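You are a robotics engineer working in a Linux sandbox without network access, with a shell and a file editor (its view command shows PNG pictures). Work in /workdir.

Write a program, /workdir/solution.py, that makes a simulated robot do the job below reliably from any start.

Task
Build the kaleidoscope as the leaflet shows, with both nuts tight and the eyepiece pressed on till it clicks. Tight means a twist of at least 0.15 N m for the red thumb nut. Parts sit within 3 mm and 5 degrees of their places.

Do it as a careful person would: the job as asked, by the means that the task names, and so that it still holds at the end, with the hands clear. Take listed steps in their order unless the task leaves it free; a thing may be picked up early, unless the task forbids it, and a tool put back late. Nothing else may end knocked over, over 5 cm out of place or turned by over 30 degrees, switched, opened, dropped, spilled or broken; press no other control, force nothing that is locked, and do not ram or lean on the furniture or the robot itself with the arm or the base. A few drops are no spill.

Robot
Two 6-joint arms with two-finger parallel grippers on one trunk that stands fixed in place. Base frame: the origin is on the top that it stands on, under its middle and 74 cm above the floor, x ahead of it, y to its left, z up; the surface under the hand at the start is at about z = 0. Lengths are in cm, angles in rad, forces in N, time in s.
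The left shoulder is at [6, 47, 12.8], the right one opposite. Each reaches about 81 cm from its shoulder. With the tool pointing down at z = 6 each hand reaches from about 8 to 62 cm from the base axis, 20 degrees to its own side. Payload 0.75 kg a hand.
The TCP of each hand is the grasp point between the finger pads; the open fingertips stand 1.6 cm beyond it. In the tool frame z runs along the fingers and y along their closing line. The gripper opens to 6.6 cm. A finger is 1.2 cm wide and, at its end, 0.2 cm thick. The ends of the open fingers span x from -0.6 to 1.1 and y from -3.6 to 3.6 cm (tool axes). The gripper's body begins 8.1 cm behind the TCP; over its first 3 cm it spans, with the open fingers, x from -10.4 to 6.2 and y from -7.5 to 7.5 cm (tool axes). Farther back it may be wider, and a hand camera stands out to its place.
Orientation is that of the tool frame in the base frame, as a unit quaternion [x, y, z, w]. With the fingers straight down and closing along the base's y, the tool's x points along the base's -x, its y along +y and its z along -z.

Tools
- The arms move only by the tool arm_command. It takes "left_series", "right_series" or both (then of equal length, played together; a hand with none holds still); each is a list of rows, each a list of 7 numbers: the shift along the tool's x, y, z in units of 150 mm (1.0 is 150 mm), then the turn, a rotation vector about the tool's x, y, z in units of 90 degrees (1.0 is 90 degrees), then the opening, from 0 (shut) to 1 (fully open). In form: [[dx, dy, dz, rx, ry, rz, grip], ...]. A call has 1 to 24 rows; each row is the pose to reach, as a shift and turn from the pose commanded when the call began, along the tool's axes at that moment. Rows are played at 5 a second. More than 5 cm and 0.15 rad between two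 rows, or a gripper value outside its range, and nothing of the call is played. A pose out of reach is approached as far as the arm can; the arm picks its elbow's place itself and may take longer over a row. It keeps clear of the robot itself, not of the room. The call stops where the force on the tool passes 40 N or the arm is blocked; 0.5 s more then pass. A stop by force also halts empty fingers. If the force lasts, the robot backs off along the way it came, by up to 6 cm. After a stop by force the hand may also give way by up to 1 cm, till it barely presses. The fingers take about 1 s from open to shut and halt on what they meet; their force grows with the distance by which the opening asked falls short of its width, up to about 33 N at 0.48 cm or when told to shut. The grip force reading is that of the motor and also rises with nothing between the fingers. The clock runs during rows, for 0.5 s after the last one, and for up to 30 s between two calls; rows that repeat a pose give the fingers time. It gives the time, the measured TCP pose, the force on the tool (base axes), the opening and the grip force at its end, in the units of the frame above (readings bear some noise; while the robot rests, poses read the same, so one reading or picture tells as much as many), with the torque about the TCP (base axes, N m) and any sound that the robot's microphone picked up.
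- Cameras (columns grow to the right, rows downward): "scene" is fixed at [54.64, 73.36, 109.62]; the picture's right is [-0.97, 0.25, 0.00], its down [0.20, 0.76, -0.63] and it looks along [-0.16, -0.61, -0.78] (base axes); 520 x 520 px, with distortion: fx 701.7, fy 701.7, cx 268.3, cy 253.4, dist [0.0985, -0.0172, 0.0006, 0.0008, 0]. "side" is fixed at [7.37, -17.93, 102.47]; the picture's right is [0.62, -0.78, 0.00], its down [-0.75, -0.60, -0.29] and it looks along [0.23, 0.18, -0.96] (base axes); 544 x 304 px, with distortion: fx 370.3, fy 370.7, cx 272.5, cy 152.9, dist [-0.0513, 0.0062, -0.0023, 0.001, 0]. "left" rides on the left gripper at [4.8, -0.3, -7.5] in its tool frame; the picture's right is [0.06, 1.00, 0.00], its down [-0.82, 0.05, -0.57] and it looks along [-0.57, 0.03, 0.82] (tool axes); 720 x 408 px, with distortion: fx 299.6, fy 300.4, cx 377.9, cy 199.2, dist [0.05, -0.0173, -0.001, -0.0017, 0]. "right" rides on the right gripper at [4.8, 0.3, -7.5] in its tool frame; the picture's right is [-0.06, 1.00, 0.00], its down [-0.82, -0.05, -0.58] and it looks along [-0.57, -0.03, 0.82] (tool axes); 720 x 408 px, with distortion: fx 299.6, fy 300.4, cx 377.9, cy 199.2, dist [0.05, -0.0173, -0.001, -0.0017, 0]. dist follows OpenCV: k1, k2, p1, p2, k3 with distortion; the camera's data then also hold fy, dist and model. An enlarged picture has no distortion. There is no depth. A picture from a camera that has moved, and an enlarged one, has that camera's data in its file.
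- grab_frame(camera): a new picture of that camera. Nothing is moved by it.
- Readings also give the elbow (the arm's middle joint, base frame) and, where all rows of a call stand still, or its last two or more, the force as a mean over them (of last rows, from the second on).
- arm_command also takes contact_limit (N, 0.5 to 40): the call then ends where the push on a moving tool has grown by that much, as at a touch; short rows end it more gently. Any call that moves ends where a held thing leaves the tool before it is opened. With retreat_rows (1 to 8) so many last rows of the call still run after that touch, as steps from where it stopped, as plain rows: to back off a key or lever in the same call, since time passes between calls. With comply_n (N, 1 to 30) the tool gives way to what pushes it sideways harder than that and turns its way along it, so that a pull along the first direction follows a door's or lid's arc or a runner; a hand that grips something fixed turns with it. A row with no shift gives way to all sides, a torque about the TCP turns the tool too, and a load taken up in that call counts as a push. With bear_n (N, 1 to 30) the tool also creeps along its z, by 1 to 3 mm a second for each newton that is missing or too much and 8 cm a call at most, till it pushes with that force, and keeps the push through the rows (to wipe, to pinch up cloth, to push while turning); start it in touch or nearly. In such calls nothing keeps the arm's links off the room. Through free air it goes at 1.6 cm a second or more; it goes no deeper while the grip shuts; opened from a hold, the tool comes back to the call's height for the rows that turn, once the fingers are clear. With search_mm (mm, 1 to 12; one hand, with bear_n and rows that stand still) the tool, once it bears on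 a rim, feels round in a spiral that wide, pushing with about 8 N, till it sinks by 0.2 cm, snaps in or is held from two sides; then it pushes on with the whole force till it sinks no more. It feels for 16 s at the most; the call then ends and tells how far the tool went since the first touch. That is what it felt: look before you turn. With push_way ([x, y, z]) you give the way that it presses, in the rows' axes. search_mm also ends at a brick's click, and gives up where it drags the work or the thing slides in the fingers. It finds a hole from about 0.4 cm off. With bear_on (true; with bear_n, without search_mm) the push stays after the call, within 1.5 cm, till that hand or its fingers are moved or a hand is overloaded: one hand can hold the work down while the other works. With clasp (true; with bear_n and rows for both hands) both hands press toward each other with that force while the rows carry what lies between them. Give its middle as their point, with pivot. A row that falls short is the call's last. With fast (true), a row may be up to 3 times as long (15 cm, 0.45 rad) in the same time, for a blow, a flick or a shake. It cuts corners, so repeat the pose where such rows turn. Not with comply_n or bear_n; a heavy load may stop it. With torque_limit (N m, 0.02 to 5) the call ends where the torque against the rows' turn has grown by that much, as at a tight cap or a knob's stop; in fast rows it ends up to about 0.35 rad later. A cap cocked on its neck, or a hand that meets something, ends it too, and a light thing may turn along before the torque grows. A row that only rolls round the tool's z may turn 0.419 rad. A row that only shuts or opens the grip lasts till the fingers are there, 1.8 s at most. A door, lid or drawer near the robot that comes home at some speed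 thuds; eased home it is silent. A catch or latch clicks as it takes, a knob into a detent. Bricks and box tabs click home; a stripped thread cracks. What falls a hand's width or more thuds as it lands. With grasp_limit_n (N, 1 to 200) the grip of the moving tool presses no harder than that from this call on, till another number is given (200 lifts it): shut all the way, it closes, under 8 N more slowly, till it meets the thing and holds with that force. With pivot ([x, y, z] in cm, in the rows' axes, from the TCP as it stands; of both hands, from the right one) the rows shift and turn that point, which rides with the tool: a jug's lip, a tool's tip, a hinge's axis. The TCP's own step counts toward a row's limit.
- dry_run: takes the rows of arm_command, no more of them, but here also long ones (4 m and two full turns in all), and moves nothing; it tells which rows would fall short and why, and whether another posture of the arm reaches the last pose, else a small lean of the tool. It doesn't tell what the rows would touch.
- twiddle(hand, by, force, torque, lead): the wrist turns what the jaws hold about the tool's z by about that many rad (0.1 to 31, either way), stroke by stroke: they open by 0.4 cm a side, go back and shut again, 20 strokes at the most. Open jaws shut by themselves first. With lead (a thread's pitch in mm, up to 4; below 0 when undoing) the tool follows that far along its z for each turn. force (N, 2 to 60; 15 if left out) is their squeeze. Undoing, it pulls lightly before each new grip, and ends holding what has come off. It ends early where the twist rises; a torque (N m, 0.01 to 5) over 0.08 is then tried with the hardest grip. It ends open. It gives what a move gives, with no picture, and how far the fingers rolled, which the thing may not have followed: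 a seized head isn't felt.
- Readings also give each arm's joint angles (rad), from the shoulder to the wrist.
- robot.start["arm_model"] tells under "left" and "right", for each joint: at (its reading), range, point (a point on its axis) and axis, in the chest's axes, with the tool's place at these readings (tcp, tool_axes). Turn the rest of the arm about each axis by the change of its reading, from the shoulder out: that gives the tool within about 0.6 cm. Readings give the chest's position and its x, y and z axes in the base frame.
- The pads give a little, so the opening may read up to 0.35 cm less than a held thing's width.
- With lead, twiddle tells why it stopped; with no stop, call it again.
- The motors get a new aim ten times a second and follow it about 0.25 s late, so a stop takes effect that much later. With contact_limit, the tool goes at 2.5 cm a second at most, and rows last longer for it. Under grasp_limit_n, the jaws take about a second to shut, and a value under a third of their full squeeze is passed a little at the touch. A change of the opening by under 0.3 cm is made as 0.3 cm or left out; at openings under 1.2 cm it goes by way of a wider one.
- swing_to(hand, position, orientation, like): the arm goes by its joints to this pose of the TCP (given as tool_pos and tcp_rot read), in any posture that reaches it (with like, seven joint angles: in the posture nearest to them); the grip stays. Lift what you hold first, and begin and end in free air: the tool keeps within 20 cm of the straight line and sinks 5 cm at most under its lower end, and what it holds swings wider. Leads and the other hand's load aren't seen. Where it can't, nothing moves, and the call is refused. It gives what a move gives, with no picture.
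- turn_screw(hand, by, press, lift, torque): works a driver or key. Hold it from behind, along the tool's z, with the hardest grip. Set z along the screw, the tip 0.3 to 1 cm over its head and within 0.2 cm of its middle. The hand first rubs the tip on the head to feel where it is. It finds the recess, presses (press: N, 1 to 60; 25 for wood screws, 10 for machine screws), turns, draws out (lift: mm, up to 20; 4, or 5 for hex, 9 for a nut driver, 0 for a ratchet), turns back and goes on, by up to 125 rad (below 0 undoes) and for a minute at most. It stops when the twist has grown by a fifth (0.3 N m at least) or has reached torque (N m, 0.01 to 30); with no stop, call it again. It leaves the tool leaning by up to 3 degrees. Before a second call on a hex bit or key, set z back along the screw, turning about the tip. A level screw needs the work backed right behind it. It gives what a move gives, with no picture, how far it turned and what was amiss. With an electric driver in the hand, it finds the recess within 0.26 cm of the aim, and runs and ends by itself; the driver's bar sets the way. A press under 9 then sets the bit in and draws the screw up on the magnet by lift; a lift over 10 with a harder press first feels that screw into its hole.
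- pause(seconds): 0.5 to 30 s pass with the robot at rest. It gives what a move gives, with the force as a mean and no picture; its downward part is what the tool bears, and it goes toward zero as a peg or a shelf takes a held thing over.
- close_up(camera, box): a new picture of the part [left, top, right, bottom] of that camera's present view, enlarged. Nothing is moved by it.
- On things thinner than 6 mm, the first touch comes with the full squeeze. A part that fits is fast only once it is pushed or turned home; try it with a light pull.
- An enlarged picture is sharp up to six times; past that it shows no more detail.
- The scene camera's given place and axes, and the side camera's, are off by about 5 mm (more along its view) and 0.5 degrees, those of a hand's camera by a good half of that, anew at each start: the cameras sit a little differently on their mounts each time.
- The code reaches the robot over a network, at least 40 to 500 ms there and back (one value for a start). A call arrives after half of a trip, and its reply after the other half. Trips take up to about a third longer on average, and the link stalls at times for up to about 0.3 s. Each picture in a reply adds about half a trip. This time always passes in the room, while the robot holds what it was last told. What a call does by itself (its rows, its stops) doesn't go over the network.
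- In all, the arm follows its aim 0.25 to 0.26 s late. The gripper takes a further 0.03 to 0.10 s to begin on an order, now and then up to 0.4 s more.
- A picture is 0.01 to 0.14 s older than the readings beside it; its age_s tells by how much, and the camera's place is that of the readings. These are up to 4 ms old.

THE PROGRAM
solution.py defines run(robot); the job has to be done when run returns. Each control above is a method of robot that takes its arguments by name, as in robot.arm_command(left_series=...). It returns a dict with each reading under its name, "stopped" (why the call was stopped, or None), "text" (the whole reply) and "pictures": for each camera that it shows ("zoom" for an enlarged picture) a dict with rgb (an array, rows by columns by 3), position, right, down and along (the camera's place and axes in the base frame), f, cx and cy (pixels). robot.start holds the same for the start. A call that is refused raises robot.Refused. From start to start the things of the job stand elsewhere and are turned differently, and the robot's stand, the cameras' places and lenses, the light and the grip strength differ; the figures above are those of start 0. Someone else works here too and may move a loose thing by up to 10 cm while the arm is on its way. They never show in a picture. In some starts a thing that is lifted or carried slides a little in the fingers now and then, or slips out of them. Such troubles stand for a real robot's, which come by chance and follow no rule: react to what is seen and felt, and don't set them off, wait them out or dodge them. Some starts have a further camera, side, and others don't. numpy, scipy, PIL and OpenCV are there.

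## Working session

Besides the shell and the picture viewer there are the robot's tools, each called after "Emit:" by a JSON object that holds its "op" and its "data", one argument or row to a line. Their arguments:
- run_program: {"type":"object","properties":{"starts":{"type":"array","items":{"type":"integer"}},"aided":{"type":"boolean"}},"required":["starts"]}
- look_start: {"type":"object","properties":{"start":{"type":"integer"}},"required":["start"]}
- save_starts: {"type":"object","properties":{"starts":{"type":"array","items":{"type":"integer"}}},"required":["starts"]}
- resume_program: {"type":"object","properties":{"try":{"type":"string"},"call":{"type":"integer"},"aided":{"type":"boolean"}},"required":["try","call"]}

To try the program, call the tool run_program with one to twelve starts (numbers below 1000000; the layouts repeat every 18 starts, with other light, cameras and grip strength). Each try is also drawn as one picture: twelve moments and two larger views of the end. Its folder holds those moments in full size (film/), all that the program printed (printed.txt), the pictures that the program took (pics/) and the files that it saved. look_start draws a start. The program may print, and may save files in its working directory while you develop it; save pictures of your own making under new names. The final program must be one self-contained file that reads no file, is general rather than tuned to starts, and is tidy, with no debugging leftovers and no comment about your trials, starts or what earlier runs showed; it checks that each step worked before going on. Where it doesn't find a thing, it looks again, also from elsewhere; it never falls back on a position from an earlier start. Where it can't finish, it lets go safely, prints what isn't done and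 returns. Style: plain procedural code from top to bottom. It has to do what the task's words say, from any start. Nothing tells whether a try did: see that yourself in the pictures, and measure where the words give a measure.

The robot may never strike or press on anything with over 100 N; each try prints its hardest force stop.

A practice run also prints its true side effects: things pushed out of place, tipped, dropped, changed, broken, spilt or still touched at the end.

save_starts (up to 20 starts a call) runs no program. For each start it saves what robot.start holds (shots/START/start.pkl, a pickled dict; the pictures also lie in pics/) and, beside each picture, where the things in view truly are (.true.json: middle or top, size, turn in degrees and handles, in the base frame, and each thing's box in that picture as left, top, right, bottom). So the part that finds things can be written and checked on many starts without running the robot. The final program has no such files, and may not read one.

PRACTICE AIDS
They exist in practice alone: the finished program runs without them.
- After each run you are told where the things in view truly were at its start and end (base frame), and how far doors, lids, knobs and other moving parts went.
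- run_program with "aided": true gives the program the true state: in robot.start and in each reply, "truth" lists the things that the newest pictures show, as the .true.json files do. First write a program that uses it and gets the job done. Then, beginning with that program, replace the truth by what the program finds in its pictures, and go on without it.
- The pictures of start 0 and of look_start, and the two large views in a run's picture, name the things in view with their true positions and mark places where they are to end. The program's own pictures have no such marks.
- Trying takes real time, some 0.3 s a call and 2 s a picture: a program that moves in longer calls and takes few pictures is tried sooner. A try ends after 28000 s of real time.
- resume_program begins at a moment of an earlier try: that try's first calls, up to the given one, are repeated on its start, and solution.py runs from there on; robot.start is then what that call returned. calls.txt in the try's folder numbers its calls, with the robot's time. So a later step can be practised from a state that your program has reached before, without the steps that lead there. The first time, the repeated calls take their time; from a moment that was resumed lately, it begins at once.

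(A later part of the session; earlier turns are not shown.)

```bash
cd /workdir && cat src/00_head.py src/10_geometry.py src/25_shapes.py src/40_arm.py src/45_moves.py
```

```text
"""Builds the kaleidoscope in the order of its leaflet.

Every part has a small solid model whose edges are fitted to the pictures. The hand that works and
the hand that watches are fitted together with the parts, so each move is a measured difference.
Lengths are in cm, angles in rad, poses are 4 x 4 matrices in the base frame.
"""
from functools import lru_cache
from itertools import product
from types import SimpleNamespace

import cv2
import numpy as np
from scipy.spatial import ConvexHull, cKDTree
from scipy.spatial.transform import Rotation

HANDS = ("left", "right")
UP = np.array([0.0, 0.0, 1.0])
DEG = np.pi / 180


# ---------------------------------------------------------------- geometry

def unit(v):
    v = np.asarray(v, float)
    return v / np.maximum(np.linalg.norm(v, axis=-1, keepdims=True), 1e-12)


def size(v):
    return float(np.linalg.norm(v))


def turn(rotvec):
    return cv2.Rodrigues(np.asarray(rotvec, float))[0]


def turn_of(R):
    return Rotation.from_matrix(R).as_rotvec()


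def turn_between(a, b):
    """The least turn that takes direction a to direction b."""
    axis = np.cross(unit(a), unit(b))
    angle = np.arctan2(size(axis), unit(a) @ unit(b))
    if size(axis) < 1e-9:
        axis = np.cross(a, [0.6, 0.8, 0.0])
    return turn(unit(axis) * angle)


def frame(R=None, p=(0, 0, 0)):
    T = np.eye(4)
    if R is not None:
        T[:3, :3] = R
    T[:3, 3] = p
    return T


def inv(T):
    return frame(T[:3, :3].T, -T[:3, :3].T @ T[:3, 3])


def apply(T, points):
    return np.asarray(points, float) @ T[:3, :3].T + T[:3, 3]


def shifted(T, shift):
    return frame(T[:3, :3], T[:3, 3] + shift)


def small_pose(v):
    return frame(turn(v[:3]), v[3:])


def pose_error(T):
    return np.concatenate([turn_of(T[:3, :3]), T[:3, 3]])


def cross_matrix(v):
    return np.array([[0, -v[2], v[1]], [v[2], 0, -v[0]], [-v[1], v[0], 0]])


def adjoint(T):
    A = np.zeros((6, 6))
    A[:3, :3] = A[3:, 3:] = T[:3, :3]
    A[3:, :3] = cross_matrix(T[:3, 3]) @ T[:3, :3]
    return A


def lean_of(T):
    return float(np.arccos(np.clip(T[2, 2], -1, 1)))


def heading_of(v):
    return float(np.arctan2(v[1], v[0]))


def levelled(T, z):
    return frame(turn(UP * heading_of(T[:3, 0])), [*T[:2, 3], z])


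def tool_turn(heading, tilt=0.0):
    """Fingers down, the hand camera looking along the heading, the fingers leaning that way by tilt."""
    return turn(UP * heading) @ turn([0, -tilt, 0]) @ np.diag([-1.0, 1.0, -1.0])


def blend(A, B, share):
    R = turn(turn_of(B[:3, :3] @ A[:3, :3].T) * share) @ A[:3, :3]
    return frame(R, A[:3, 3] + (B[:3, 3] - A[:3, 3]) * share)

DARK, WALNUT, BRASS, RED, BLUE, ORANGE, FELT, PAPER = range(8)
TIP, FULL_GAP, BOARD_TOP = 1.55, 6.61, 1.0
PAD = np.array([0.4, 0, 1.1])
HOLDERS = ((2.4, 1.59, (0, 8.2)), (2.75, 1.95, (-3.9, -24)))


@lru_cache
def hand_shape(gap):
    """The gripper in its tool frame, with the finger edges that its own camera sees."""
    shape = new_shape()
    for side in (-1, 1):
        def corner(back, near, outer):
            return [0.91 + 0.195 * back if near else -0.11 - 0.355 * back,
                    side * (gap / 2 + (0.11 + 0.44 * back if outer else 0.097 * back)), TIP - back]
        inner, outer, near, far = [0, -side, -0.1], [0, side, 0.44], [1, 0, 0.2], [-1, 0, 0.36]
        add_line(shape, corner(0, 1, 0), corner(0, 0, 0), inner, UP)
        add_line(shape, corner(0, 1, 1), corner(3.3, 1, 1), near, outer)
        add_line(shape, corner(0, 0, 0), corner(4.5, 0, 0), far, inner)
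        add_line(shape, corner(0, 1, 0), corner(3, 1, 0), near, inner)
        wedge = [corner(back, n, o) for back in (0, 5) for n in (0, 1) for o in (0, 1)]
        add_solid(shape, np.array(wedge + [corner(7, 0, 0), [-2.6, side * (gap / 2 + 2.35), TIP - 7]]))
        root = [[x, side * (gap / 2 + y), z] for x, z in ((2.0, -3.7), (2.55, -4.9), (2.5, -5.6), (2.25, -8.2), (-2.2, -8.2), (-2.9, -5.6))
                for y in (0.097 * (TIP - z), 2.35)]
        add_solid(shape, np.array(root))
    for low, high in (([-2.3, -7.5, -10.8], [2.3, 7.5, -8.0]), ([-3.2, -3.6, -22], [3.2, 3.6, -10.8]), ([2.3, -1.4, -9.8], [6.2, 1.4, -7.0])):
        add_solid(shape, box_corners(low, high))
    add_solid(shape, np.array([[x, y, z] for y in (-2.4, 2.4) for x, z in ((-9.4, -10), (-10.7, -12.5), (-7.5, -14.5), (-3, -14), (-3, -12))]))
    shape.cloud = np.vstack([((solid.corners + solid.corners[:, None]) / 2)[np.triu_indices(len(solid.corners))] for solid in shape.solids])
    return shape


@lru_cache
def bar_shape(half_width, length):
    shape = new_shape()
    add_box(shape, [-half_width, -half_width, 0], [half_width, half_width, length], None, spacing=2.5)
    return shape


def foot_shape():
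    shape = new_shape()
    add_box(shape, [-9.8, -6.5, 0.28], [9.8, 6.5, 2.6], WALNUT)
    add_circle(shape, 1.96, 2.6, [0, 1], [-1, 0], (0.2, 0))
    add_lathe(shape, [(0.29, 2.6), (0.29, 9.24), (0.19, 9.34), (0, 9.34)], BRASS, (-4.02, 0), unseen=(1,))
    add_lathe(shape, [(1.6, 2.6), (1.6, 3.01), (1.09, 3.31), (1.09, 8.83)], BRASS, (6.8, 0))
    add_box(shape, [2.81, -1.385, 8.83], [8.27, 1.385, 9.2], BRASS)
    add_box(shape, [6.227, -0.573, 9.2], [7.373, 0.573, 10.4], BRASS, floor=False)
    add_lathe(shape, [(0.3, 10.4), (0.3, 11.47), (0.2, 11.57), (0, 11.57)], BRASS, (6.8, 0), unseen=(1,))
    return shape


def lathe_shape(profile, stuff, unseen=()):
    shape = new_shape()
    add_lathe(shape, profile, stuff, unseen=unseen)
    return shape


def wheel_shape(stuff):
    shape = lathe_shape([(0, 0), (5.68, 0), (5.68, 0.38), (5.62, 0.45), (1.0, 0.45)], stuff, unseen=(1, 2))
    add_lathe(shape, [(1.0, 0.45), (1.0, 2.0), (0.4, 2.0), (0.33, 1.9)], BRASS)
    add_circle(shape, 1.0, 0.45, [0, 1], [1, 0])
    return shape


def mirror_shape():
    shape = lathe_shape([(0, 0), (1.8, 0), (1.9, 0.1), (1.9, 1.78), (1.8, 1.9), (0, 1.9)], BRASS, unseen=(1,))
    add_circle(shape, 1.65, 1.9, [0, 1], [0, 1])
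    return shape


def arm_shape():
    shape = new_shape()
    add_box(shape, [-5.6, -2.6, 0.03], [5.6, 2.6, 1.39], WALNUT)
    add_circle(shape, 1.85, 1.39, [0, 1], [-1, 0], (-3.0, 0))
    for quarter in range(4):
        R = turn_z(quarter * np.pi / 2)
        add_line(shape, R @ [0.64, -0.64, 1.39] + [3.6, 0, 0], R @ [0.64, 0.64, 1.39] + [3.6, 0, 0], UP, -R[:, 0])
    return shape


def prism_shape():
    shape = lathe_shape([(0, 9.9), (1.43, 9.9), (1.43, 11.25), (0, 11.25)], DARK)
    add_lathe(shape, [(0, 0), (1.43, 0), (1.43, 1.35), (0, 1.35)], DARK)
    corners = ring_points(1.42, 0, 3)
    for a, b, c in zip(corners, np.roll(corners, -1, 0), np.roll(corners, -2, 0)):
        add_line(shape, a + UP * 1.35, a + UP * 9.9, -c, -b)
        add_line(shape, a + UP * 11.78, b + UP * 11.78, UP, -c)
    add_solid(shape, np.vstack([corners, corners + UP * 11.78]))
    shape.cloud = np.vstack([shape.cloud] + [ring_points(1.42, z, 6) for z in np.arange(1.8, 12, 0.7)])
    return shape


def slab_shape():
    shape = new_shape()
    add_box(shape, [-25, -30, 0], [25, 30, BOARD_TOP], FELT, floor=False, spacing=5)
    return shape


def board_shape():
    """The board with its two holder rings; x runs away from the robot."""
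    shape = new_shape()
    shape.edges = slab_shape().edges
    for outer, inner, at in HOLDERS:
        add_circle(shape, outer, 3.2, [1, 0], [0, 1], at)
        rims = [ring_points(radius, z, 20, at) for radius in (outer, inner) for z in (1.2, 2.2, 3.2)]
        shape.cloud = np.vstack([shape.cloud] + rims)
        for k in range(0, 20, 2):
            add_solid(shape, np.vstack([rim[[k, k - 2]] for rim in rims]))
    return shape


def leaflet_shape():
    """The leaflet that leans on the far half of the board, in the board's frame."""
    shape = new_shape()
    low, high, face = np.array([5.05, 0, 1.1]), np.array([19.1, 0, 27.5]), [-0.88, 0, 0.47]
    across = np.array([0, 21.0, 0])
    for side in (-1, 1):
        add_line(shape, low + side * across, high + side * across, face, [1, side, -0.5])
    add_line(shape, low - across, low + across, face, [0.4, 0, -1])
    add_line(shape, high - across, high + across, face, [1, 0, 0])
    add_solid(shape, np.array([end + side * across for end in (low, high, [24.4, 0, 1.1]) for side in (-1, 1)]), PAPER)
    shape.cloud = np.array([a + (high - a) * share + side * across for a in (low, np.array([24.4, 0, 1.1]))
                            for share in np.linspace(0, 1, 26) for side in np.linspace(-1, 1, 30 if a is low else 4)])
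    return shape


def all_shapes():
    nut = lathe_shape([(0, 0), (0.7, 0), (0.7, 0.55), (1.2, 0.55), (1.2, 1.58), (1.085, 1.8), (0, 1.8)], RED)
    return {
        "board": board_shape(), "leaflet": leaflet_shape(), "foot": foot_shape(),
        "mirror": mirror_shape(), "arm": arm_shape(), "prism": prism_shape(),
        "blue wheel": wheel_shape(BLUE), "orange wheel": wheel_shape(ORANGE), "axle nut": nut, "post nut": nut,
        "spacer": lathe_shape([(0.33, 0.08), (0.41, 0), (0.9, 0), (0.9, 1.8), (0.41, 1.8), (0.33, 1.72)], DARK),
        "eyepiece": lathe_shape([(0, 0), (2.15, 0), (2.15, 1.6), (1.8, 2.3), (0.45, 2.3), (0.45, 2.0)], DARK),
        "tube": lathe_shape([(0, 0), (1.66, 0), (1.77, 0.1), (1.77, 3.2), (2.19, 3.2), (2.19, 3.8), (1.79, 3.8), (1.79, 10.8),
                             (1.6, 10.8), (1.5, 10.6)], BRASS, unseen=(1,))}


def part(stuff, host, x, z, entry, width, holds, short=0.0, play=(0.4, 0.03), thread=0.0):
    """A part's seat lies at x, z in its host. It meets the host entry above the seat and is let go short of it.

    It is gripped across width, at one height from above and another from below; seated, it may lean and shift by play.
    A nut has the length thread left to go when it first stands on its screw.
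    """
    return SimpleNamespace(stuff=stuff, host=host, seat=frame(None, [x, 0, z]), entry=entry, width=width, holds=holds,
                           short=short, play=play, thread=thread)


PARTS = {
    "spacer": part(DARK, "foot", -4.02, 2.6, 6.74, 1.8, (1.0, 0.8), short=0.15),
    "mirror": part(BRASS, "foot", 0.2, 1.9, 0.7, 3.8, (1.45, 0.5), short=0.15),
    "blue wheel": part(BLUE, "foot", -4.02, 4.4, 4.94, 2.0, (1.35, 1.35), play=(1.0, 0.03)),
    "orange wheel": part(ORANGE, "foot", -4.02, 6.4, 2.94, 2.0, (1.35, 1.35), play=(1.0, 0.03)),
    "axle nut": part(RED, "foot", -4.02, 8.45, 0.9, 2.4, (1.15, 0.95), short=0.65, thread=0.6),
    "arm": part(WALNUT, "foot", 3.2, 9.2, 1.2, 5.2, (0.75, 0.75), play=((0.4, 0.4, 2.0), (0.04, 0.12, 0.03))),
    "post nut": part(RED, "foot", 6.8, 10.62, 0.95, 2.4, (1.15, 0.95), short=0.65, thread=0.6),
    "tube": part(BRASS, "arm", -3.0, -1.8, 3.2, 3.56, (5.8, 5.8), play=(0.5, 0.06)),
    "prism": part(DARK, "tube", 0, 0.3, 10.5, 2.86, (10.9, 0.6), short=1.15, play=(0.5, 0.05)),
    "eyepiece": part(DARK, "tube", 0, 10.8, 1.3, 4.3, (1.1, 0.9), short=0.1)}
SMALL = ("spacer", "mirror", "axle nut", "post nut", "eyepiece")
ROUND = SMALL + ("blue wheel", "orange wheel", "tube")
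FINDING_ORDER = ("orange wheel", "blue wheel", "arm", "tube", "axle nut", "post nut", "eyepiece", "prism", "spacer", "mirror")

# ---------------------------------------------------------------- the arms

SOFTNESS = np.array([0.1, 0.095, 0.118, 1.0, 1.3, 1.3]) * DEG
TRUNK = (bar_shape(4, 60), np.eye(4))


def turn_z(a):
    c, s = np.cos(a), np.sin(a)
    return np.array([[c, -s, 0], [s, c, 0], [0, 0, 1]])


def turn_y(a):
    c, s = np.cos(a), np.sin(a)
    return np.array([[c, 0, s], [0, 1, 0], [-s, 0, c]])


def joints_for(arm, T):
    """Waist, shoulder, elbow, forearm roll, wrist pitch and wrist roll for a tool pose, elbow up."""
    to_wrist = T[:3, 3] - T[:3, 2] * arm.lengths[2] - arm.shoulder
    upper, fore = arm.lengths[:2]
    bend = np.arccos(np.clip((to_wrist @ to_wrist - upper ** 2 - fore ** 2) / (2 * upper * fore), -1, 1))
    waist = heading_of(to_wrist)
    pitch = np.arctan2(size(to_wrist[:2]), to_wrist[2]) - np.arctan2(fore * np.sin(bend), upper + fore * np.cos(bend))
    W = (turn_z(waist) @ turn_y(pitch + bend)).T @ T[:3, :3]
    return np.array([waist, pitch, bend, np.arctan2(W[1, 2], W[0, 2]), np.arccos(np.clip(W[2, 2], -1, 1)), np.arctan2(W[2, 1], -W[2, 0])])


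def links_at(arm, q):
    """The elbow, the wrist, the six joint axes and the tool pose."""
    waist = turn_z(q[0])
    fore = waist @ turn_y(q[1] + q[2])
    rolled = fore @ turn_z(q[3])
    R = rolled @ turn_y(q[4]) @ turn_z(q[5])
    elbow = arm.shoulder + (waist @ turn_y(q[1]))[:, 2] * arm.lengths[0]
    wrist = elbow + fore[:, 2] * arm.lengths[1]
    axes = np.array([UP, waist[:, 1], waist[:, 1], fore[:, 2], rolled[:, 1], R[:, 2]])
    return elbow, wrist, axes, frame(R, wrist + R[:, 2] * arm.lengths[2])


def new_arm(start, hand):
    model = start["arm_model"][hand]
    chest = frame(np.array(start["chest axes"]).T, start["chest position"])
    points = apply(chest, np.array(model["point"])[[1, 3, 5]].tolist() + [model["tcp"]])
    arm = SimpleNamespace(hand=hand, shoulder=points[0], lengths=np.linalg.norm(np.diff(points, axis=0), axis=1))
    q = joints_for(arm, frame(chest[:3, :3] @ np.array(model["tool_axes"]).T, points[3]))
    moving = [0, 1, 3, 4, 5, 6]
    signs = np.sign((links_at(arm, q)[2] * (np.array(model["axis"])[moving] @ chest[:3, :3].T)).sum(1))
    arm.limits = np.sort(q[:, None] + signs[:, None] * (np.array(model["range"]) - np.array(model["at"])[:, None])[moving], axis=1)
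    arm.errors, arm.drift, arm.load, arm.load_pose = np.zeros(18), np.zeros(6), None, None
    arm.command, arm.command_known, arm.opening = read_pose(start, hand), False, FULL_GAP
    arm.read_mount = inv(arm.command) @ camera_pose(start["pictures"][hand])
    return arm


def strain(arm, q):
    """How awkward a posture is: infinite at the ends of the joints, at full stretch and with a straight wrist."""
    room = min((q - arm.limits[:, 0]).min(), (arm.limits[:, 1] - q).min())
    if room < 0.15 or q[2] < 0.33 or q[4] < 0.3 or abs(q[3]) > 2:
        return np.inf
    return 0.3 / q[2] + 0.3 / q[4] + 0.3 * abs(q[3]) + 0.1 * abs(q[5]) + 0.05 / room


def arm_bodies(arm, q, gap):
    """The hand, the forearm, the upper arm and the stand as (shape, pose) pairs."""
    elbow, wrist, _, T = links_at(arm, q + arm.errors[:6])
    bodies = [(hand_shape(round(gap, 1)), true_pose(arm, q))]
    ground = arm.shoulder * [1, 1, 0]
    for start, end, half_width in ((wrist, elbow, 3.5), (arm.shoulder, elbow, 3), (ground, arm.shoulder, 6.5), (ground, ground + UP, 9.5)):
        bodies.append((bar_shape(half_width, round(size(end - start))), frame(turn_between(UP, end - start), start)))
    return bodies


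def joint_slopes(arm, q):
    """How the tool turns and shifts, in its own axes, with each joint."""
    elbow, wrist, axes, T = links_at(arm, q)
    pivots = np.array([arm.shoulder, arm.shoulder, elbow, wrist, wrist, wrist])
    return np.vstack([T[:3, :3].T @ axes.T, T[:3, :3].T @ np.cross(axes, T[:3, 3] - pivots).T])


def joint_loads(arm, q):
    """The torque (N m) that the arm's own weight puts on each joint."""
    elbow, wrist, axes, T = links_at(arm, q)
    pivots = np.array([arm.shoulder, arm.shoulder, elbow, wrist, wrist, wrist])
    weights = 0.01 * np.array([[7.8, 7.2, 7.8]] * 2 + [[0, 7.2, 7.8]] + [[0, 0, 7.8]] * 3)
    middles = np.array([(arm.shoulder + 2 * elbow) / 3, elbow + 0.55 * (wrist - elbow), apply(T, [-1, 0, -11])])
    levers = weights @ middles - weights.sum(1)[:, None] * pivots
    return axes[:, 1] * levers[:, 0] - axes[:, 0] * levers[:, 1]


def sag_and_play(arm, q):
    """Where each joint rests against its command, and how far friction lets it stay to either side of that."""
    loads = joint_loads(arm, q)
    sag = np.array([0, 0.33, 0, 0, -0.1, 0]) * DEG + SOFTNESS * [0, 1, 1, 1, 1, 0] * loads
    slack = np.array([0.14, 0, 0, 0.12, 0.16, 0.13]) + np.array([0, 0.105, 0.085, 0, 0, 0]) * np.abs(loads)
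    return sag, slack * DEG


def joint_errors(arm, q):
    return arm.errors[:6] + np.array([0, 0.01, 0.18, -0.4, -0.3, 0]) * DEG * joint_loads(arm, q)


def true_pose(arm, q):
    """Where the tool truly is at these joint readings. The errors are those of joints, tool and shoulder."""
    T = shifted(links_at(arm, q + joint_errors(arm, q))[3], -arm.shoulder)
    return shifted(small_pose(arm.errors[12:]) @ T @ small_pose(arm.errors[6:12]), arm.shoulder)


def readings_for(arm, T):
    T = inv(small_pose(arm.errors[12:])) @ shifted(T, -arm.shoulder) @ inv(small_pose(arm.errors[6:12]))
    q = joints_for(arm, shifted(T, arm.shoulder))
    return q - joint_errors(arm, q)



# ---------------------------------------------------------------- moving

def other(hand):
    return HANDS[1 - HANDS.index(hand)]


def read_pose(reply, hand):
    return frame(Rotation.from_quat(reply[hand + "_tcp_rot"]).as_matrix(), reply[hand + "_tool_pos"])


def set_reading(job, hand, T):
    arm = job.arms[hand]
    arm.joints = joints_for(arm, T)
    job.poses[hand] = true_pose(arm, arm.joints)
    if arm.load:
        job.poses[arm.load] = job.poses[hand] @ arm.load_pose


def take_readings(job, reply):
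    for hand, arm in job.arms.items():
        set_reading(job, hand, read_pose(reply, hand))
        arm.gap, arm.joint_readings = reply[hand + "_finger_gap"], reply[hand + "_joint angles"]
    job.clicked |= any(sound in reply["text"].partition("heard:")[2] for sound in ("snap", "click"))
    return reply


def play(job, hand, steps, **options):
    """Plays steps (turn and shift) from the commanded pose, and keeps track of the pose that is commanded afterwards."""
    arm = job.arms[hand]
    rows = [[*(step[3:] / 15).tolist(), *(step[:3] / (np.pi / 2)).tolist(), arm.opening / FULL_GAP] for step in steps]
    reply = take_readings(job, job.robot.arm_command(**{hand + "_series": rows}, **options))
    arm.command = arm.command @ small_pose(steps[-1])
    if reply["stopped"] or "bear_n" in options:
        measured = "is now the measured one" in reply["text"]
        arm.command = links_at(arm, arm.joints - (0 if measured else sag_and_play(arm, arm.joints)[0]))[3]
        arm.command_known, arm.drift = False, np.zeros(6)
    return reply


def follow(job, hand, path, push=(0, 0, 0)):
    """Takes the joints along a path of readings. Each command leads its joint by the sag, the play and the push (N)."""
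    arm = job.arms[hand]
    commands, before = [arm.command], arm.joints
    for q in path:
        sag, slack = sag_and_play(arm, q)
        yielding = SOFTNESS * (joint_slopes(arm, q)[3:].T @ (links_at(arm, q)[3][:3, :3].T @ push)) / 100
        lead = slack * np.clip((q + yielding - before) / (0.12 * DEG), -1, 1) + yielding - sag - arm.drift
        for aim in ([before, q] if len(commands) == 1 and len(path) > 1 else [q]):
            goal, last = links_at(arm, aim + lead)[3], commands[-1]
            step = pose_error(inv(last) @ goal)
            count = int(max(size(step[3:]) / 4.8, size(step[:3]) / 0.145)) + 1
            commands += [blend(last, goal, (k + 1) / count) for k in range(count)]
        before = q
    commands.append(commands[-1])
    for first in range(1, len(commands), 20):
        reply = play(job, hand, [pose_error(inv(arm.command) @ T) for T in commands[first:first + 20]])
        if reply["stopped"]:
            break
    return reply


def straight(arm, A, B, stride):
    step = pose_error(inv(A) @ B)
    count = int(max(size(step[3:]) / stride, size(step[:3]) / (0.04 * stride))) + 1
    return [readings_for(arm, blend(A, B, (k + 1) / count)) for k in range(count)]


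def joint_line(a, b):
    count = int(np.abs((b - a) * [13, 13, 13, 8, 8, 8]).max()) + 1
    return [a + (b - a) * (k + 1) / count for k in range(count)]


def glide(job, hand, goal, stride=1.5, **options):
    return follow(job, hand, straight(job.arms[hand], job.poses[hand], goal, stride), **options)


def settle(job, hand, goal, within=0.08, point=(0, 0, 0)):
    """Corrects the tool, in free air, till this point of it is where the goal pose wants it."""
    arm = job.arms[hand]
    for _ in range(5):
        miss = apply(job.poses[hand], point) - apply(goal, point)
        if size(miss * [1, 1, 0.5]) < within and size(turn_of(goal[:3, :3].T @ job.poses[hand][:3, :3])) < DEG:
            break
        before = arm.joints
        if size(miss) > 0.9 or glide(job, hand, goal)["stopped"]:
            return False
        sag, slack = sag_and_play(arm, arm.joints)
        rest = joints_for(arm, arm.command) + sag + arm.drift
        arm.drift = np.clip(arm.drift + 0.35 * (arm.joints - np.clip(before, rest - slack, rest + slack)), -1.5 * DEG, 1.5 * DEG)
    return size(apply(job.poses[hand], point) - apply(goal, point)) < 0.3


def set_opening(job, hand, opening):
    job.arms[hand].opening = float(np.clip(opening, 0, FULL_GAP))
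    return play(job, hand, [np.zeros(6)])


def roll(job, hand, angle, stride=0.41, **options):
    """Turns the last joint alone."""
    count = min(int(abs(angle) / stride) + 1, 24)
    return play(job, hand, [np.array([0, 0, angle * (k + 1) / count, 0, 0, 0]) for k in range(count)], **options)


def regain_command(job, hand):
    """After a stop the commanded pose is only guessed; a swing to the present pose makes it known again."""
    arm = job.arms[hand]
    if not arm.command_known:
        command = links_at(arm, arm.joints - sag_and_play(arm, arm.joints)[0])[3]
        try:
            take_readings(job, job.robot.swing_to(hand=hand, position=command[:3, 3].tolist(), like=arm.joint_readings,
                                                  orientation=Rotation.from_matrix(command[:3, :3]).as_quat().tolist()))
            arm.command, arm.command_known, arm.drift = command, True, np.zeros(6)
        except job.robot.Refused:
            pass
```

```bash
cd /workdir && cat src/30_vision.py src/50_look.py
```

```text
# ---------------------------------------------------------------- fitting models to pictures

PIXEL_SHIFT, FELT_LEVEL = 0.25, 135.0
SEEN, CLEAR, SURE = 0.47, 0.62, 0.8


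def ramp(x, none, full):
    return np.clip((x - none) / (full - none), 0, 1)


def likeness(colours, stuff):
    """How well colours suit a stuff, from 0 to 1, in a picture that shows the felt as grey."""
    r, g, b = np.moveaxis(np.log((np.maximum(colours, 0) + 4) / (FELT_LEVEL + 4)), -1, 0)
    red, yellow, level = r - g, g - b, np.maximum(np.maximum(r, g), b)
    if stuff == DARK:
        return ramp(level, -0.4, -0.8) * ramp(np.abs(red), 0.24, 0.12)
    if stuff == WALNUT:
        return ramp(red, 0.06, 0.16) * ramp(red, 0.6, 0.45) * ramp(level, 0.15, -0.15) * ramp(yellow - red, 0.12, 0.02)
    if stuff == BRASS:
        return ramp(yellow, 0.35, 0.6) * ramp(red, 0.7, 0.5)
    if stuff == RED:
        return ramp(red - yellow, 0.2, 0.5) * ramp(yellow, 0.45, 0.3)
    if stuff == BLUE:
        return ramp(red + yellow, -0.12, -0.3)
    if stuff == ORANGE:
        return ramp(red + yellow, 0.5, 0.75) * ramp(level, -0.3, 0)
    return ramp(red + yellow, 0.25, 0.1)


def make_view(picture, holder, mount, blockers):
    """An undistorted picture whose camera sits at mount in the frame of the body named holder."""
    rgb, f, cx, cy = picture["rgb"], picture["f"], picture["cx"], picture["cy"]
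    height, width = rgb.shape[:2]
    if "dist" in picture:
        given = np.array([[f, 0, cx], [0, picture.get("fy", f), cy], [0, 0, 1]])
        plain = np.array([[f, 0, cx], [0, f, cy], [0, 0, 1]])
        maps = cv2.initUndistortRectifyMap(given, np.asarray(picture["dist"], float), None, plain, (width, height), cv2.CV_32FC1)
        rgb = cv2.remap(rgb, *maps, cv2.INTER_CUBIC, borderMode=cv2.BORDER_REPLICATE)
    image = cv2.GaussianBlur(rgb.astype(np.float32), (0, 0), 0.7)
    return SimpleNamespace(image=image, f=f, centre=np.array([cx, cy]) - PIXEL_SHIFT, width=width, height=height,
                           camera=holder, holder=holder, mount=mount, blockers=blockers)


def project(view, in_camera):
    return in_camera[..., :2] / np.maximum(in_camera[..., 2:], 0.1) * view.f + view.centre


def edge_samples(view, name, poses, shapes, pitch):
    """The edge points of a body that this view shows, about pitch pixels apart."""
    camera = poses[view.holder] @ view.mount
    to_camera = inv(camera) @ poses[name]
    eye = inv(to_camera)[:3, 3]
    rows = np.vstack([shapes[name].edges, cone_outlines(shapes[name], eye)])
    points = apply(to_camera, rows[:, :3])
    pixels = project(view, points)
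    along = (project(view, points + rows[:, 3:6] @ to_camera[:3, :3].T * 0.01) - pixels) / 0.01
    stretch = np.linalg.norm(along, axis=1)
    to_eye = unit(eye - rows[:, :3])
    facing_a, facing_b = (rows[:, 6:9] * to_eye).sum(1), (rows[:, 9:12] * to_eye).sum(1)
    keep = (points[:, 2] > 1) & (np.maximum(facing_a, facing_b) > 0)
    keep &= (pixels > 4).all(1) & (pixels < [view.width - 5, view.height - 5]).all(1)
    keep &= np.arange(len(rows)) * 0.6180339887 % 1 < stretch * rows[:, 12] / pitch
    if keep.any():
        bodies = view.blockers + [(shapes[other], poses[other]) for other in poses if other in shapes]
        keep[keep] = ~hidden(apply(poses[name], rows[keep, :3]), camera[:3, 3], bodies)
    rows, points, pixels, along = rows[keep], points[keep], pixels[keep], unit(along[keep])
    normal = np.stack([along[:, 1], -along[:, 0]], 1)
    outward = project(view, points + (rows[:, 6:9] + rows[:, 9:12]) @ to_camera[:3, :3].T * 0.01) - pixels
    normal *= np.where((outward * normal).sum(1) < 0, -1, 1)[:, None]
    return SimpleNamespace(view=view, name=name, points=rows[:, :3], pixels=pixels, normal=normal, scale=view.f / points[:, 2],
                           outline=np.minimum(facing_a, facing_b)[keep] < 0,
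                           length=np.maximum(rows[:, 12], pitch / np.maximum(stretch[keep], 1)))


def find_edges(samples, slack):
    """Notes the strongest picture edges across each sample: their offsets in pixels and their merits."""
    reach = int(np.clip(2.5 * slack * np.median(samples.scale), 5, 45))
    steps = np.arange(-reach - 3, reach + 4)
    along = samples.normal[:, ::-1] * [1, -1]
    grid = (samples.pixels[:, None, None] + steps[None, :, None, None] * samples.normal[:, None, None]
            + np.array([-3, -1.5, 0, 1.5, 3])[None, None, :, None] * along[:, None, None]).astype(np.float32)
    colours = cv2.remap(samples.view.image, grid.reshape(len(grid), -1, 2), None, cv2.INTER_LINEAR, borderMode=cv2.BORDER_REPLICATE)
    colours = colours.reshape(len(grid), len(steps), -1, 3).mean(2)
    slope = np.linalg.norm(colours[:, 3:-1] - colours[:, 1:-3], axis=2)
    before, here, after = slope[:, :-2], slope[:, 1:-1], slope[:, 2:]
    contrast = here / ((colours[:, :-6] + colours[:, 6:]).mean(2) / 2 + 40)
    merit = np.where((here >= before) & (here > after), contrast ** 2 / (contrast ** 2 + 0.17 ** 2), 0)
    offset = steps[3:-3] + 0.5 * (before - after) / np.minimum(before - 2 * here + after, -1e-6)
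    best = np.argsort(-merit, axis=1)[:, :6]
    samples.offsets, samples.merits = np.take_along_axis(offset, best, 1), np.take_along_axis(merit, best, 1)


def edge_residuals(samples, poses, slack):
    """How far each sample has to move, its weight, and its slopes by the body's and the holder's pose."""
    view = samples.view
    to_holder = inv(poses[view.holder]) @ poses[samples.name]
    in_holder = apply(to_holder, samples.points)
    points = apply(inv(view.mount), in_holder)
    gaps = samples.offsets - ((project(view, points) - samples.pixels) * samples.normal).sum(1)[:, None]
    spread = np.maximum(slack * samples.scale, 0.8)
    shares = samples.merits * np.exp(-0.5 * (gaps / spread[:, None]) ** 2)
    total = shares.sum(1) + 1e-12
    residual = (shares * gaps).sum(1) / total
    samples.support = total / (total + 0.08)
    noise = 0.6 ** 2 + (0.012 * samples.scale) ** 2 + (shares * (gaps - residual[:, None]) ** 2).sum(1) / total
    weight = samples.support * np.minimum(samples.length / 0.5, 1) / noise
    depth = points[:, 2:]
    push = np.hstack([samples.normal, -(samples.normal * points[:, :2] / depth).sum(1, keepdims=True)]) * view.f / depth
    push = push @ view.mount[:3, :3].T
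    by_holder = -np.hstack([np.cross(in_holder, push), push])
    push = push @ to_holder[:3, :3]
    return residual, weight, np.hstack([np.cross(samples.points, push), push]), by_holder


def tie(name, anchor, relative, degrees, shift, about=np.eye(4)):
    """Expects a body at this pose in the frame of anchor, within spreads that hold in the body's frame about."""
    spreads = np.concatenate([np.broadcast_to(degrees, 3) * DEG, np.broadcast_to(shift, 3)])
    root = adjoint(inv(about)) / spreads[:, None]
    return SimpleNamespace(name=name, anchor=anchor, relative=relative, weight=root.T @ root)


def adjust(poses, shapes, sightings, ties, slack=0.25):
    """Moves the tied bodies till their edges meet those of the (view, name) sightings."""
    poses = dict(poses)
    names = list(dict.fromkeys(t.name for t in ties))
    slots = {name: slice(6 * k, 6 * k + 6) for k, name in enumerate(names)}
    count = 6 * len(names)
    while True:
        groups = [edge_samples(view, name, poses, shapes, 7) for view, name in sightings]
        groups = [g for g in groups if len(g.points)]
        for group in groups:
            find_edges(group, slack)
        for narrowing in (1, 1, 0.8, 0.65, 0.5):
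            normal, right = np.eye(count) * 1e-6, np.zeros(count)
            for group in groups:
                residual, weight, by_body, by_holder = edge_residuals(group, poses, slack * narrowing)
                by_body[:, 2] *= group.name not in ROUND
                slopes = np.zeros((len(residual), count))
                for name, slope in ((group.name, by_body), (group.view.holder, by_holder)):
                    if name in slots:
                        slopes[:, slots[name]] += slope
                weight = weight * min(1, (0.1 / slack) ** 2)
                normal += slopes.T @ (slopes * weight[:, None])
                right += slopes.T @ (residual * weight)
            for t in ties:
                anchor = poses[t.anchor]
                slopes = np.zeros((6, count))
                slopes[:, slots[t.name]] = np.eye(6)
                if t.anchor in slots:
                    slopes[:, slots[t.anchor]] = -adjoint(inv(poses[t.name]) @ anchor)
                normal += slopes.T @ t.weight @ slopes
                right -= slopes.T @ t.weight @ pose_error(inv(anchor @ t.relative) @ poses[t.name])
            step = np.linalg.solve(normal, right)
            for name in names:
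                poses[name] = poses[name] @ small_pose(step[slots[name]])
        if slack < 0.04:
            return SimpleNamespace(poses=poses, groups=groups, slots=slots, covariance=np.linalg.inv(normal))
        slack /= 2.2


def match(fit, name):
    """The share of a body's visible edge that the pictures confirm, and the length of that edge."""
    groups = [g for g in fit.groups if g.name == name]
    if not groups:
        return 0.0, 0.0
    length = np.concatenate([g.length * np.where(g.outline, 1, 0.4) for g in groups])
    support = np.concatenate([g.support for g in groups])
    return float(length @ support / length.sum()), float(length.sum())


def best_shift(view, name, poses, shapes, radius):
    """Slides a body's edges over the picture, up to radius (cm); gives the best shift in space and its score."""
    camera = poses[view.holder] @ view.mount
    samples = edge_samples(view, name, poses, shapes, 5)
    if len(samples.points) < 8:
        return np.zeros(3), 0.0
    scale = np.median(samples.scale)
    extent = size(np.ptp(samples.pixels, axis=0))
    step = int(np.clip(max(extent / 90, radius * scale / 45), 1, 6) + 0.5)
    reach = int(radius * scale / step) + 1
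    image = cv2.resize(view.image, None, fx=1 / step, fy=1 / step, interpolation=cv2.INTER_AREA)
    image = cv2.copyMakeBorder(image, *[reach + 3] * 4, cv2.BORDER_REPLICATE)
    pixels = np.round((samples.pixels + 0.5) / step - 0.5).astype(int) + reach + 3
    low, high = pixels.min(0) - reach - 2, pixels.max(0) + reach + 3
    image, pixels = image[low[1]:high[1], low[0]:high[0]], pixels - low
    level = cv2.blur(image.mean(2), (3, 3)) + 40
    slope_x, slope_y = cv2.Sobel(image, -1, 1, 0) / 4, cv2.Sobel(image, -1, 0, 1) / 4
    xx, xy, yy = [(a * b).sum(2) / level ** 2 for a, b in ((slope_x, slope_x), (slope_x, slope_y), (slope_y, slope_y))]
    directions = np.round(np.arctan2(samples.normal[:, 1], samples.normal[:, 0]) * 8 / np.pi).astype(int) % 16
    score, weights, maps = np.zeros((2 * reach + 1,) * 2), np.where(samples.outline, 1, 0.4), {}
    for (x, y), direction, weight in zip(pixels, directions % 8, weights):
        if direction not in maps:
            c, s = np.cos(direction * np.pi / 8), np.sin(direction * np.pi / 8)
            across = c * c * xx + 2 * c * s * xy + s * s * yy
            merit = across / (across + 3 * (xx + yy - across) + 0.2 ** 2)
            maps[direction] = cv2.GaussianBlur(cv2.dilate(merit.astype(np.float32), np.ones((3, 3))), (0, 0), 0.8)
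        score += weight * maps[direction][y - reach:y + reach + 1, x - reach:x + reach + 1]
    rows, columns = np.mgrid[-reach:reach + 1, -reach:reach + 1]
    score *= (1 - 0.12 * (rows ** 2 + columns ** 2) / reach ** 2) / weights.sum()
    best = score.argmax()
    return camera[:3, :2] @ np.array([columns.flat[best], rows.flat[best]]) * step / scale, float(score.flat[best])


# ---------------------------------------------------------------- pictures

def camera_pose(picture):
    u, _, vt = np.linalg.svd(np.stack([picture["right"], picture["down"], picture["along"]], 1))
    return frame(u @ vt, picture["position"])


def view_of(job, camera, picture):
    if camera in HANDS:
        set_reading(job, camera, camera_pose(picture) @ inv(job.arms[camera].read_mount))
    blockers = [body for arm in job.arms.values() for body in arm_bodies(arm, arm.joints, arm.gap)] + [TRUNK]
    return make_view(picture, camera, job.mounts[camera], blockers)


def full_view(job, camera):
    return view_of(job, camera, job.robot.grab_frame(camera=camera)["pictures"][camera])


def raw_pixels(job, camera, points):
    """Where points lie in a camera's own, distorted picture."""
    lens = job.robot.start["pictures"][camera]
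    in_camera = apply(inv(job.poses[camera] @ job.mounts[camera]), points)
    rays = np.clip(in_camera[:, :2] / np.maximum(in_camera[:, 2:], 0.1), -1.3, 1.3)
    k1, k2 = lens.get("dist", (0, 0))[:2]
    square = (rays ** 2).sum(1, keepdims=True)
    return rays * (1 + k1 * square + k2 * square ** 2) * lens["f"] + [lens["cx"], lens["cy"]]


def close_view(job, camera, points, margin=1.0):
    """An enlarged picture that holds these points, with a margin (cm) round them."""
    limit = np.array(job.robot.start["pictures"][camera]["rgb"].shape[1::-1])
    pixels = np.clip(raw_pixels(job, camera, (np.asarray(points)[:, None] + box_corners([-margin] * 3, [margin] * 3)).reshape(-1, 3)), 0, limit)
    half = limit * np.clip((np.ptp(pixels, axis=0) / limit).max(), 1 / 6, 1) / 2
    middle = np.clip((pixels.min(0) + pixels.max(0)) / 2, half, limit - half)
    box = np.concatenate([middle - half, middle + half]).round().astype(int).tolist()
    return view_of(job, camera, job.robot.close_up(camera=camera, box=box)["pictures"]["zoom"])


def looking_pose(job, hand, target, heading, elevation, distance, roll=0.0):
    """The tool pose from which the hand's camera has the target in the middle of its picture."""
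    along = turn_z(heading) @ [np.cos(elevation), 0, -np.sin(elevation)]
    right = turn_z(heading) @ [0, 1, 0]
    R = np.stack([right, np.cross(along, right), along], 1) @ turn_z(roll)
    return frame(R, target - along * distance) @ inv(job.mounts[hand])


# ---------------------------------------------------------------- calibration

POSE_NOISE = np.diag([0.12 * DEG] * 3 + [0.04] * 3) ** 2


def fit_mount(job, hand):
    """Finds where the hand's camera truly sits, from the edges of its own fingers."""
    view = full_view(job, hand)
    view.holder, view.mount, view.blockers = "camera", np.eye(4), []
    poses, shapes = {"camera": job.mounts[hand], hand: np.eye(4)}, {hand: hand_shape(job.arms[hand].gap)}
    ties = [tie("camera", hand, job.mounts[hand], 0.35, [0.2, 0.2, 0.4])]
    poses["camera"] = shifted(poses["camera"], -best_shift(view, hand, poses, shapes, 0.8)[0])
    fit = adjust(poses, shapes, [(view, hand)], ties)
    if match(fit, hand)[0] > 0.5:
        job.mounts[hand] = fit.poses["camera"]
    return match(fit, hand)[0]


def calibration_slopes(job, hand, q):
    """How a sighting of the foot changes with both arms' errors and with the foot's pose."""
    arm, slopes, first = job.arms[hand], np.zeros((6, 42)), 18 * HANDS.index(hand)
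    back = inv(true_pose(arm, q))
    by_joints = adjoint(inv(small_pose(arm.errors[6:12]))) @ joint_slopes(arm, q + joint_errors(arm, q))
    slopes[:, first:first + 18] = np.hstack([by_joints, np.eye(6), adjoint(back @ frame(None, arm.shoulder))])
    slopes[:, 36:] = -adjoint(back @ job.poses["foot"])
    return slopes


def calibrate(job, records, expected):
    """Fits the arms' errors and the foot's pose to sightings of it; gives the normal matrix and the misfits."""
    of_arm = np.concatenate([np.array([1.2, 0.5, 1.2, 3, 2, 3]) * DEG, [0.25 * DEG] * 3, [0.08] * 3, [0.3 * DEG] * 3, [0.3, 0.3, 0.2]])
    prior = np.concatenate([of_arm, of_arm, [0.01 * DEG, 0.01 * DEG, 3 * DEG, 1.5, 1.5, 0.01]]) ** -2.0
    misfits = np.zeros(len(records))
    for _ in range(5):
        foot = job.poses["foot"]
        normal = np.diag(prior)
        right = -prior * np.concatenate([job.arms[hand].errors for hand in HANDS] + [pose_error(inv(expected) @ foot)])
        for k, (hand, q, hand_in_foot, weight) in enumerate(records):
            slopes = calibration_slopes(job, hand, q)
            error = pose_error(inv(true_pose(job.arms[hand], q)) @ foot @ hand_in_foot)
            misfits[k] = np.sqrt(error @ weight @ error)
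            normal += slopes.T @ weight @ slopes
            right += slopes.T @ weight @ error
        step = np.linalg.solve(normal, right)
        job.arms["left"].errors += step[:18]
        job.arms["right"].errors += step[18:36]
        job.poses["foot"] = foot @ small_pose(step[36:])
    for hand, arm in job.arms.items():
        job.poses[hand] = true_pose(arm, arm.joints)
    return normal, misfits


def foot_record(job, hand, radius):
    """Measures where the hand is against the foot, which may be radius off its expected place; None if it isn't seen."""
    view = close_view(job, hand, points_of(job, "foot")[::20], 0.75 * radius)
    camera, fits = job.poses[hand] @ view.mount, []
    for angle in (0, -2, 2):
        foot = camera @ frame(turn_z(angle * radius * DEG)) @ inv(camera) @ job.poses["foot"]
        poses = {**job.poses, "foot": shifted(foot, best_shift(view, "foot", {**job.poses, "foot": foot}, job.shapes, radius)[0])}
        ties = [tie("foot", "base", poses["foot"], 3, 2)]
        fits.append(adjust(adjust(poses, job.shapes, [(view, "foot")], ties, 0.7).poses, job.shapes, [(view, "foot")], ties, 0.15))
    fit = max(fits, key=lambda f: match(f, "foot")[0])
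    if match(fit, "foot")[0] < CLEAR:
        return None
    hand_in_foot = inv(fit.poses["foot"]) @ job.poses[hand]
    carry = adjoint(inv(hand_in_foot))
    return hand, job.arms[hand].joints, hand_in_foot, np.linalg.inv(2 * carry @ fit.covariance @ carry.T + POSE_NOISE)
```

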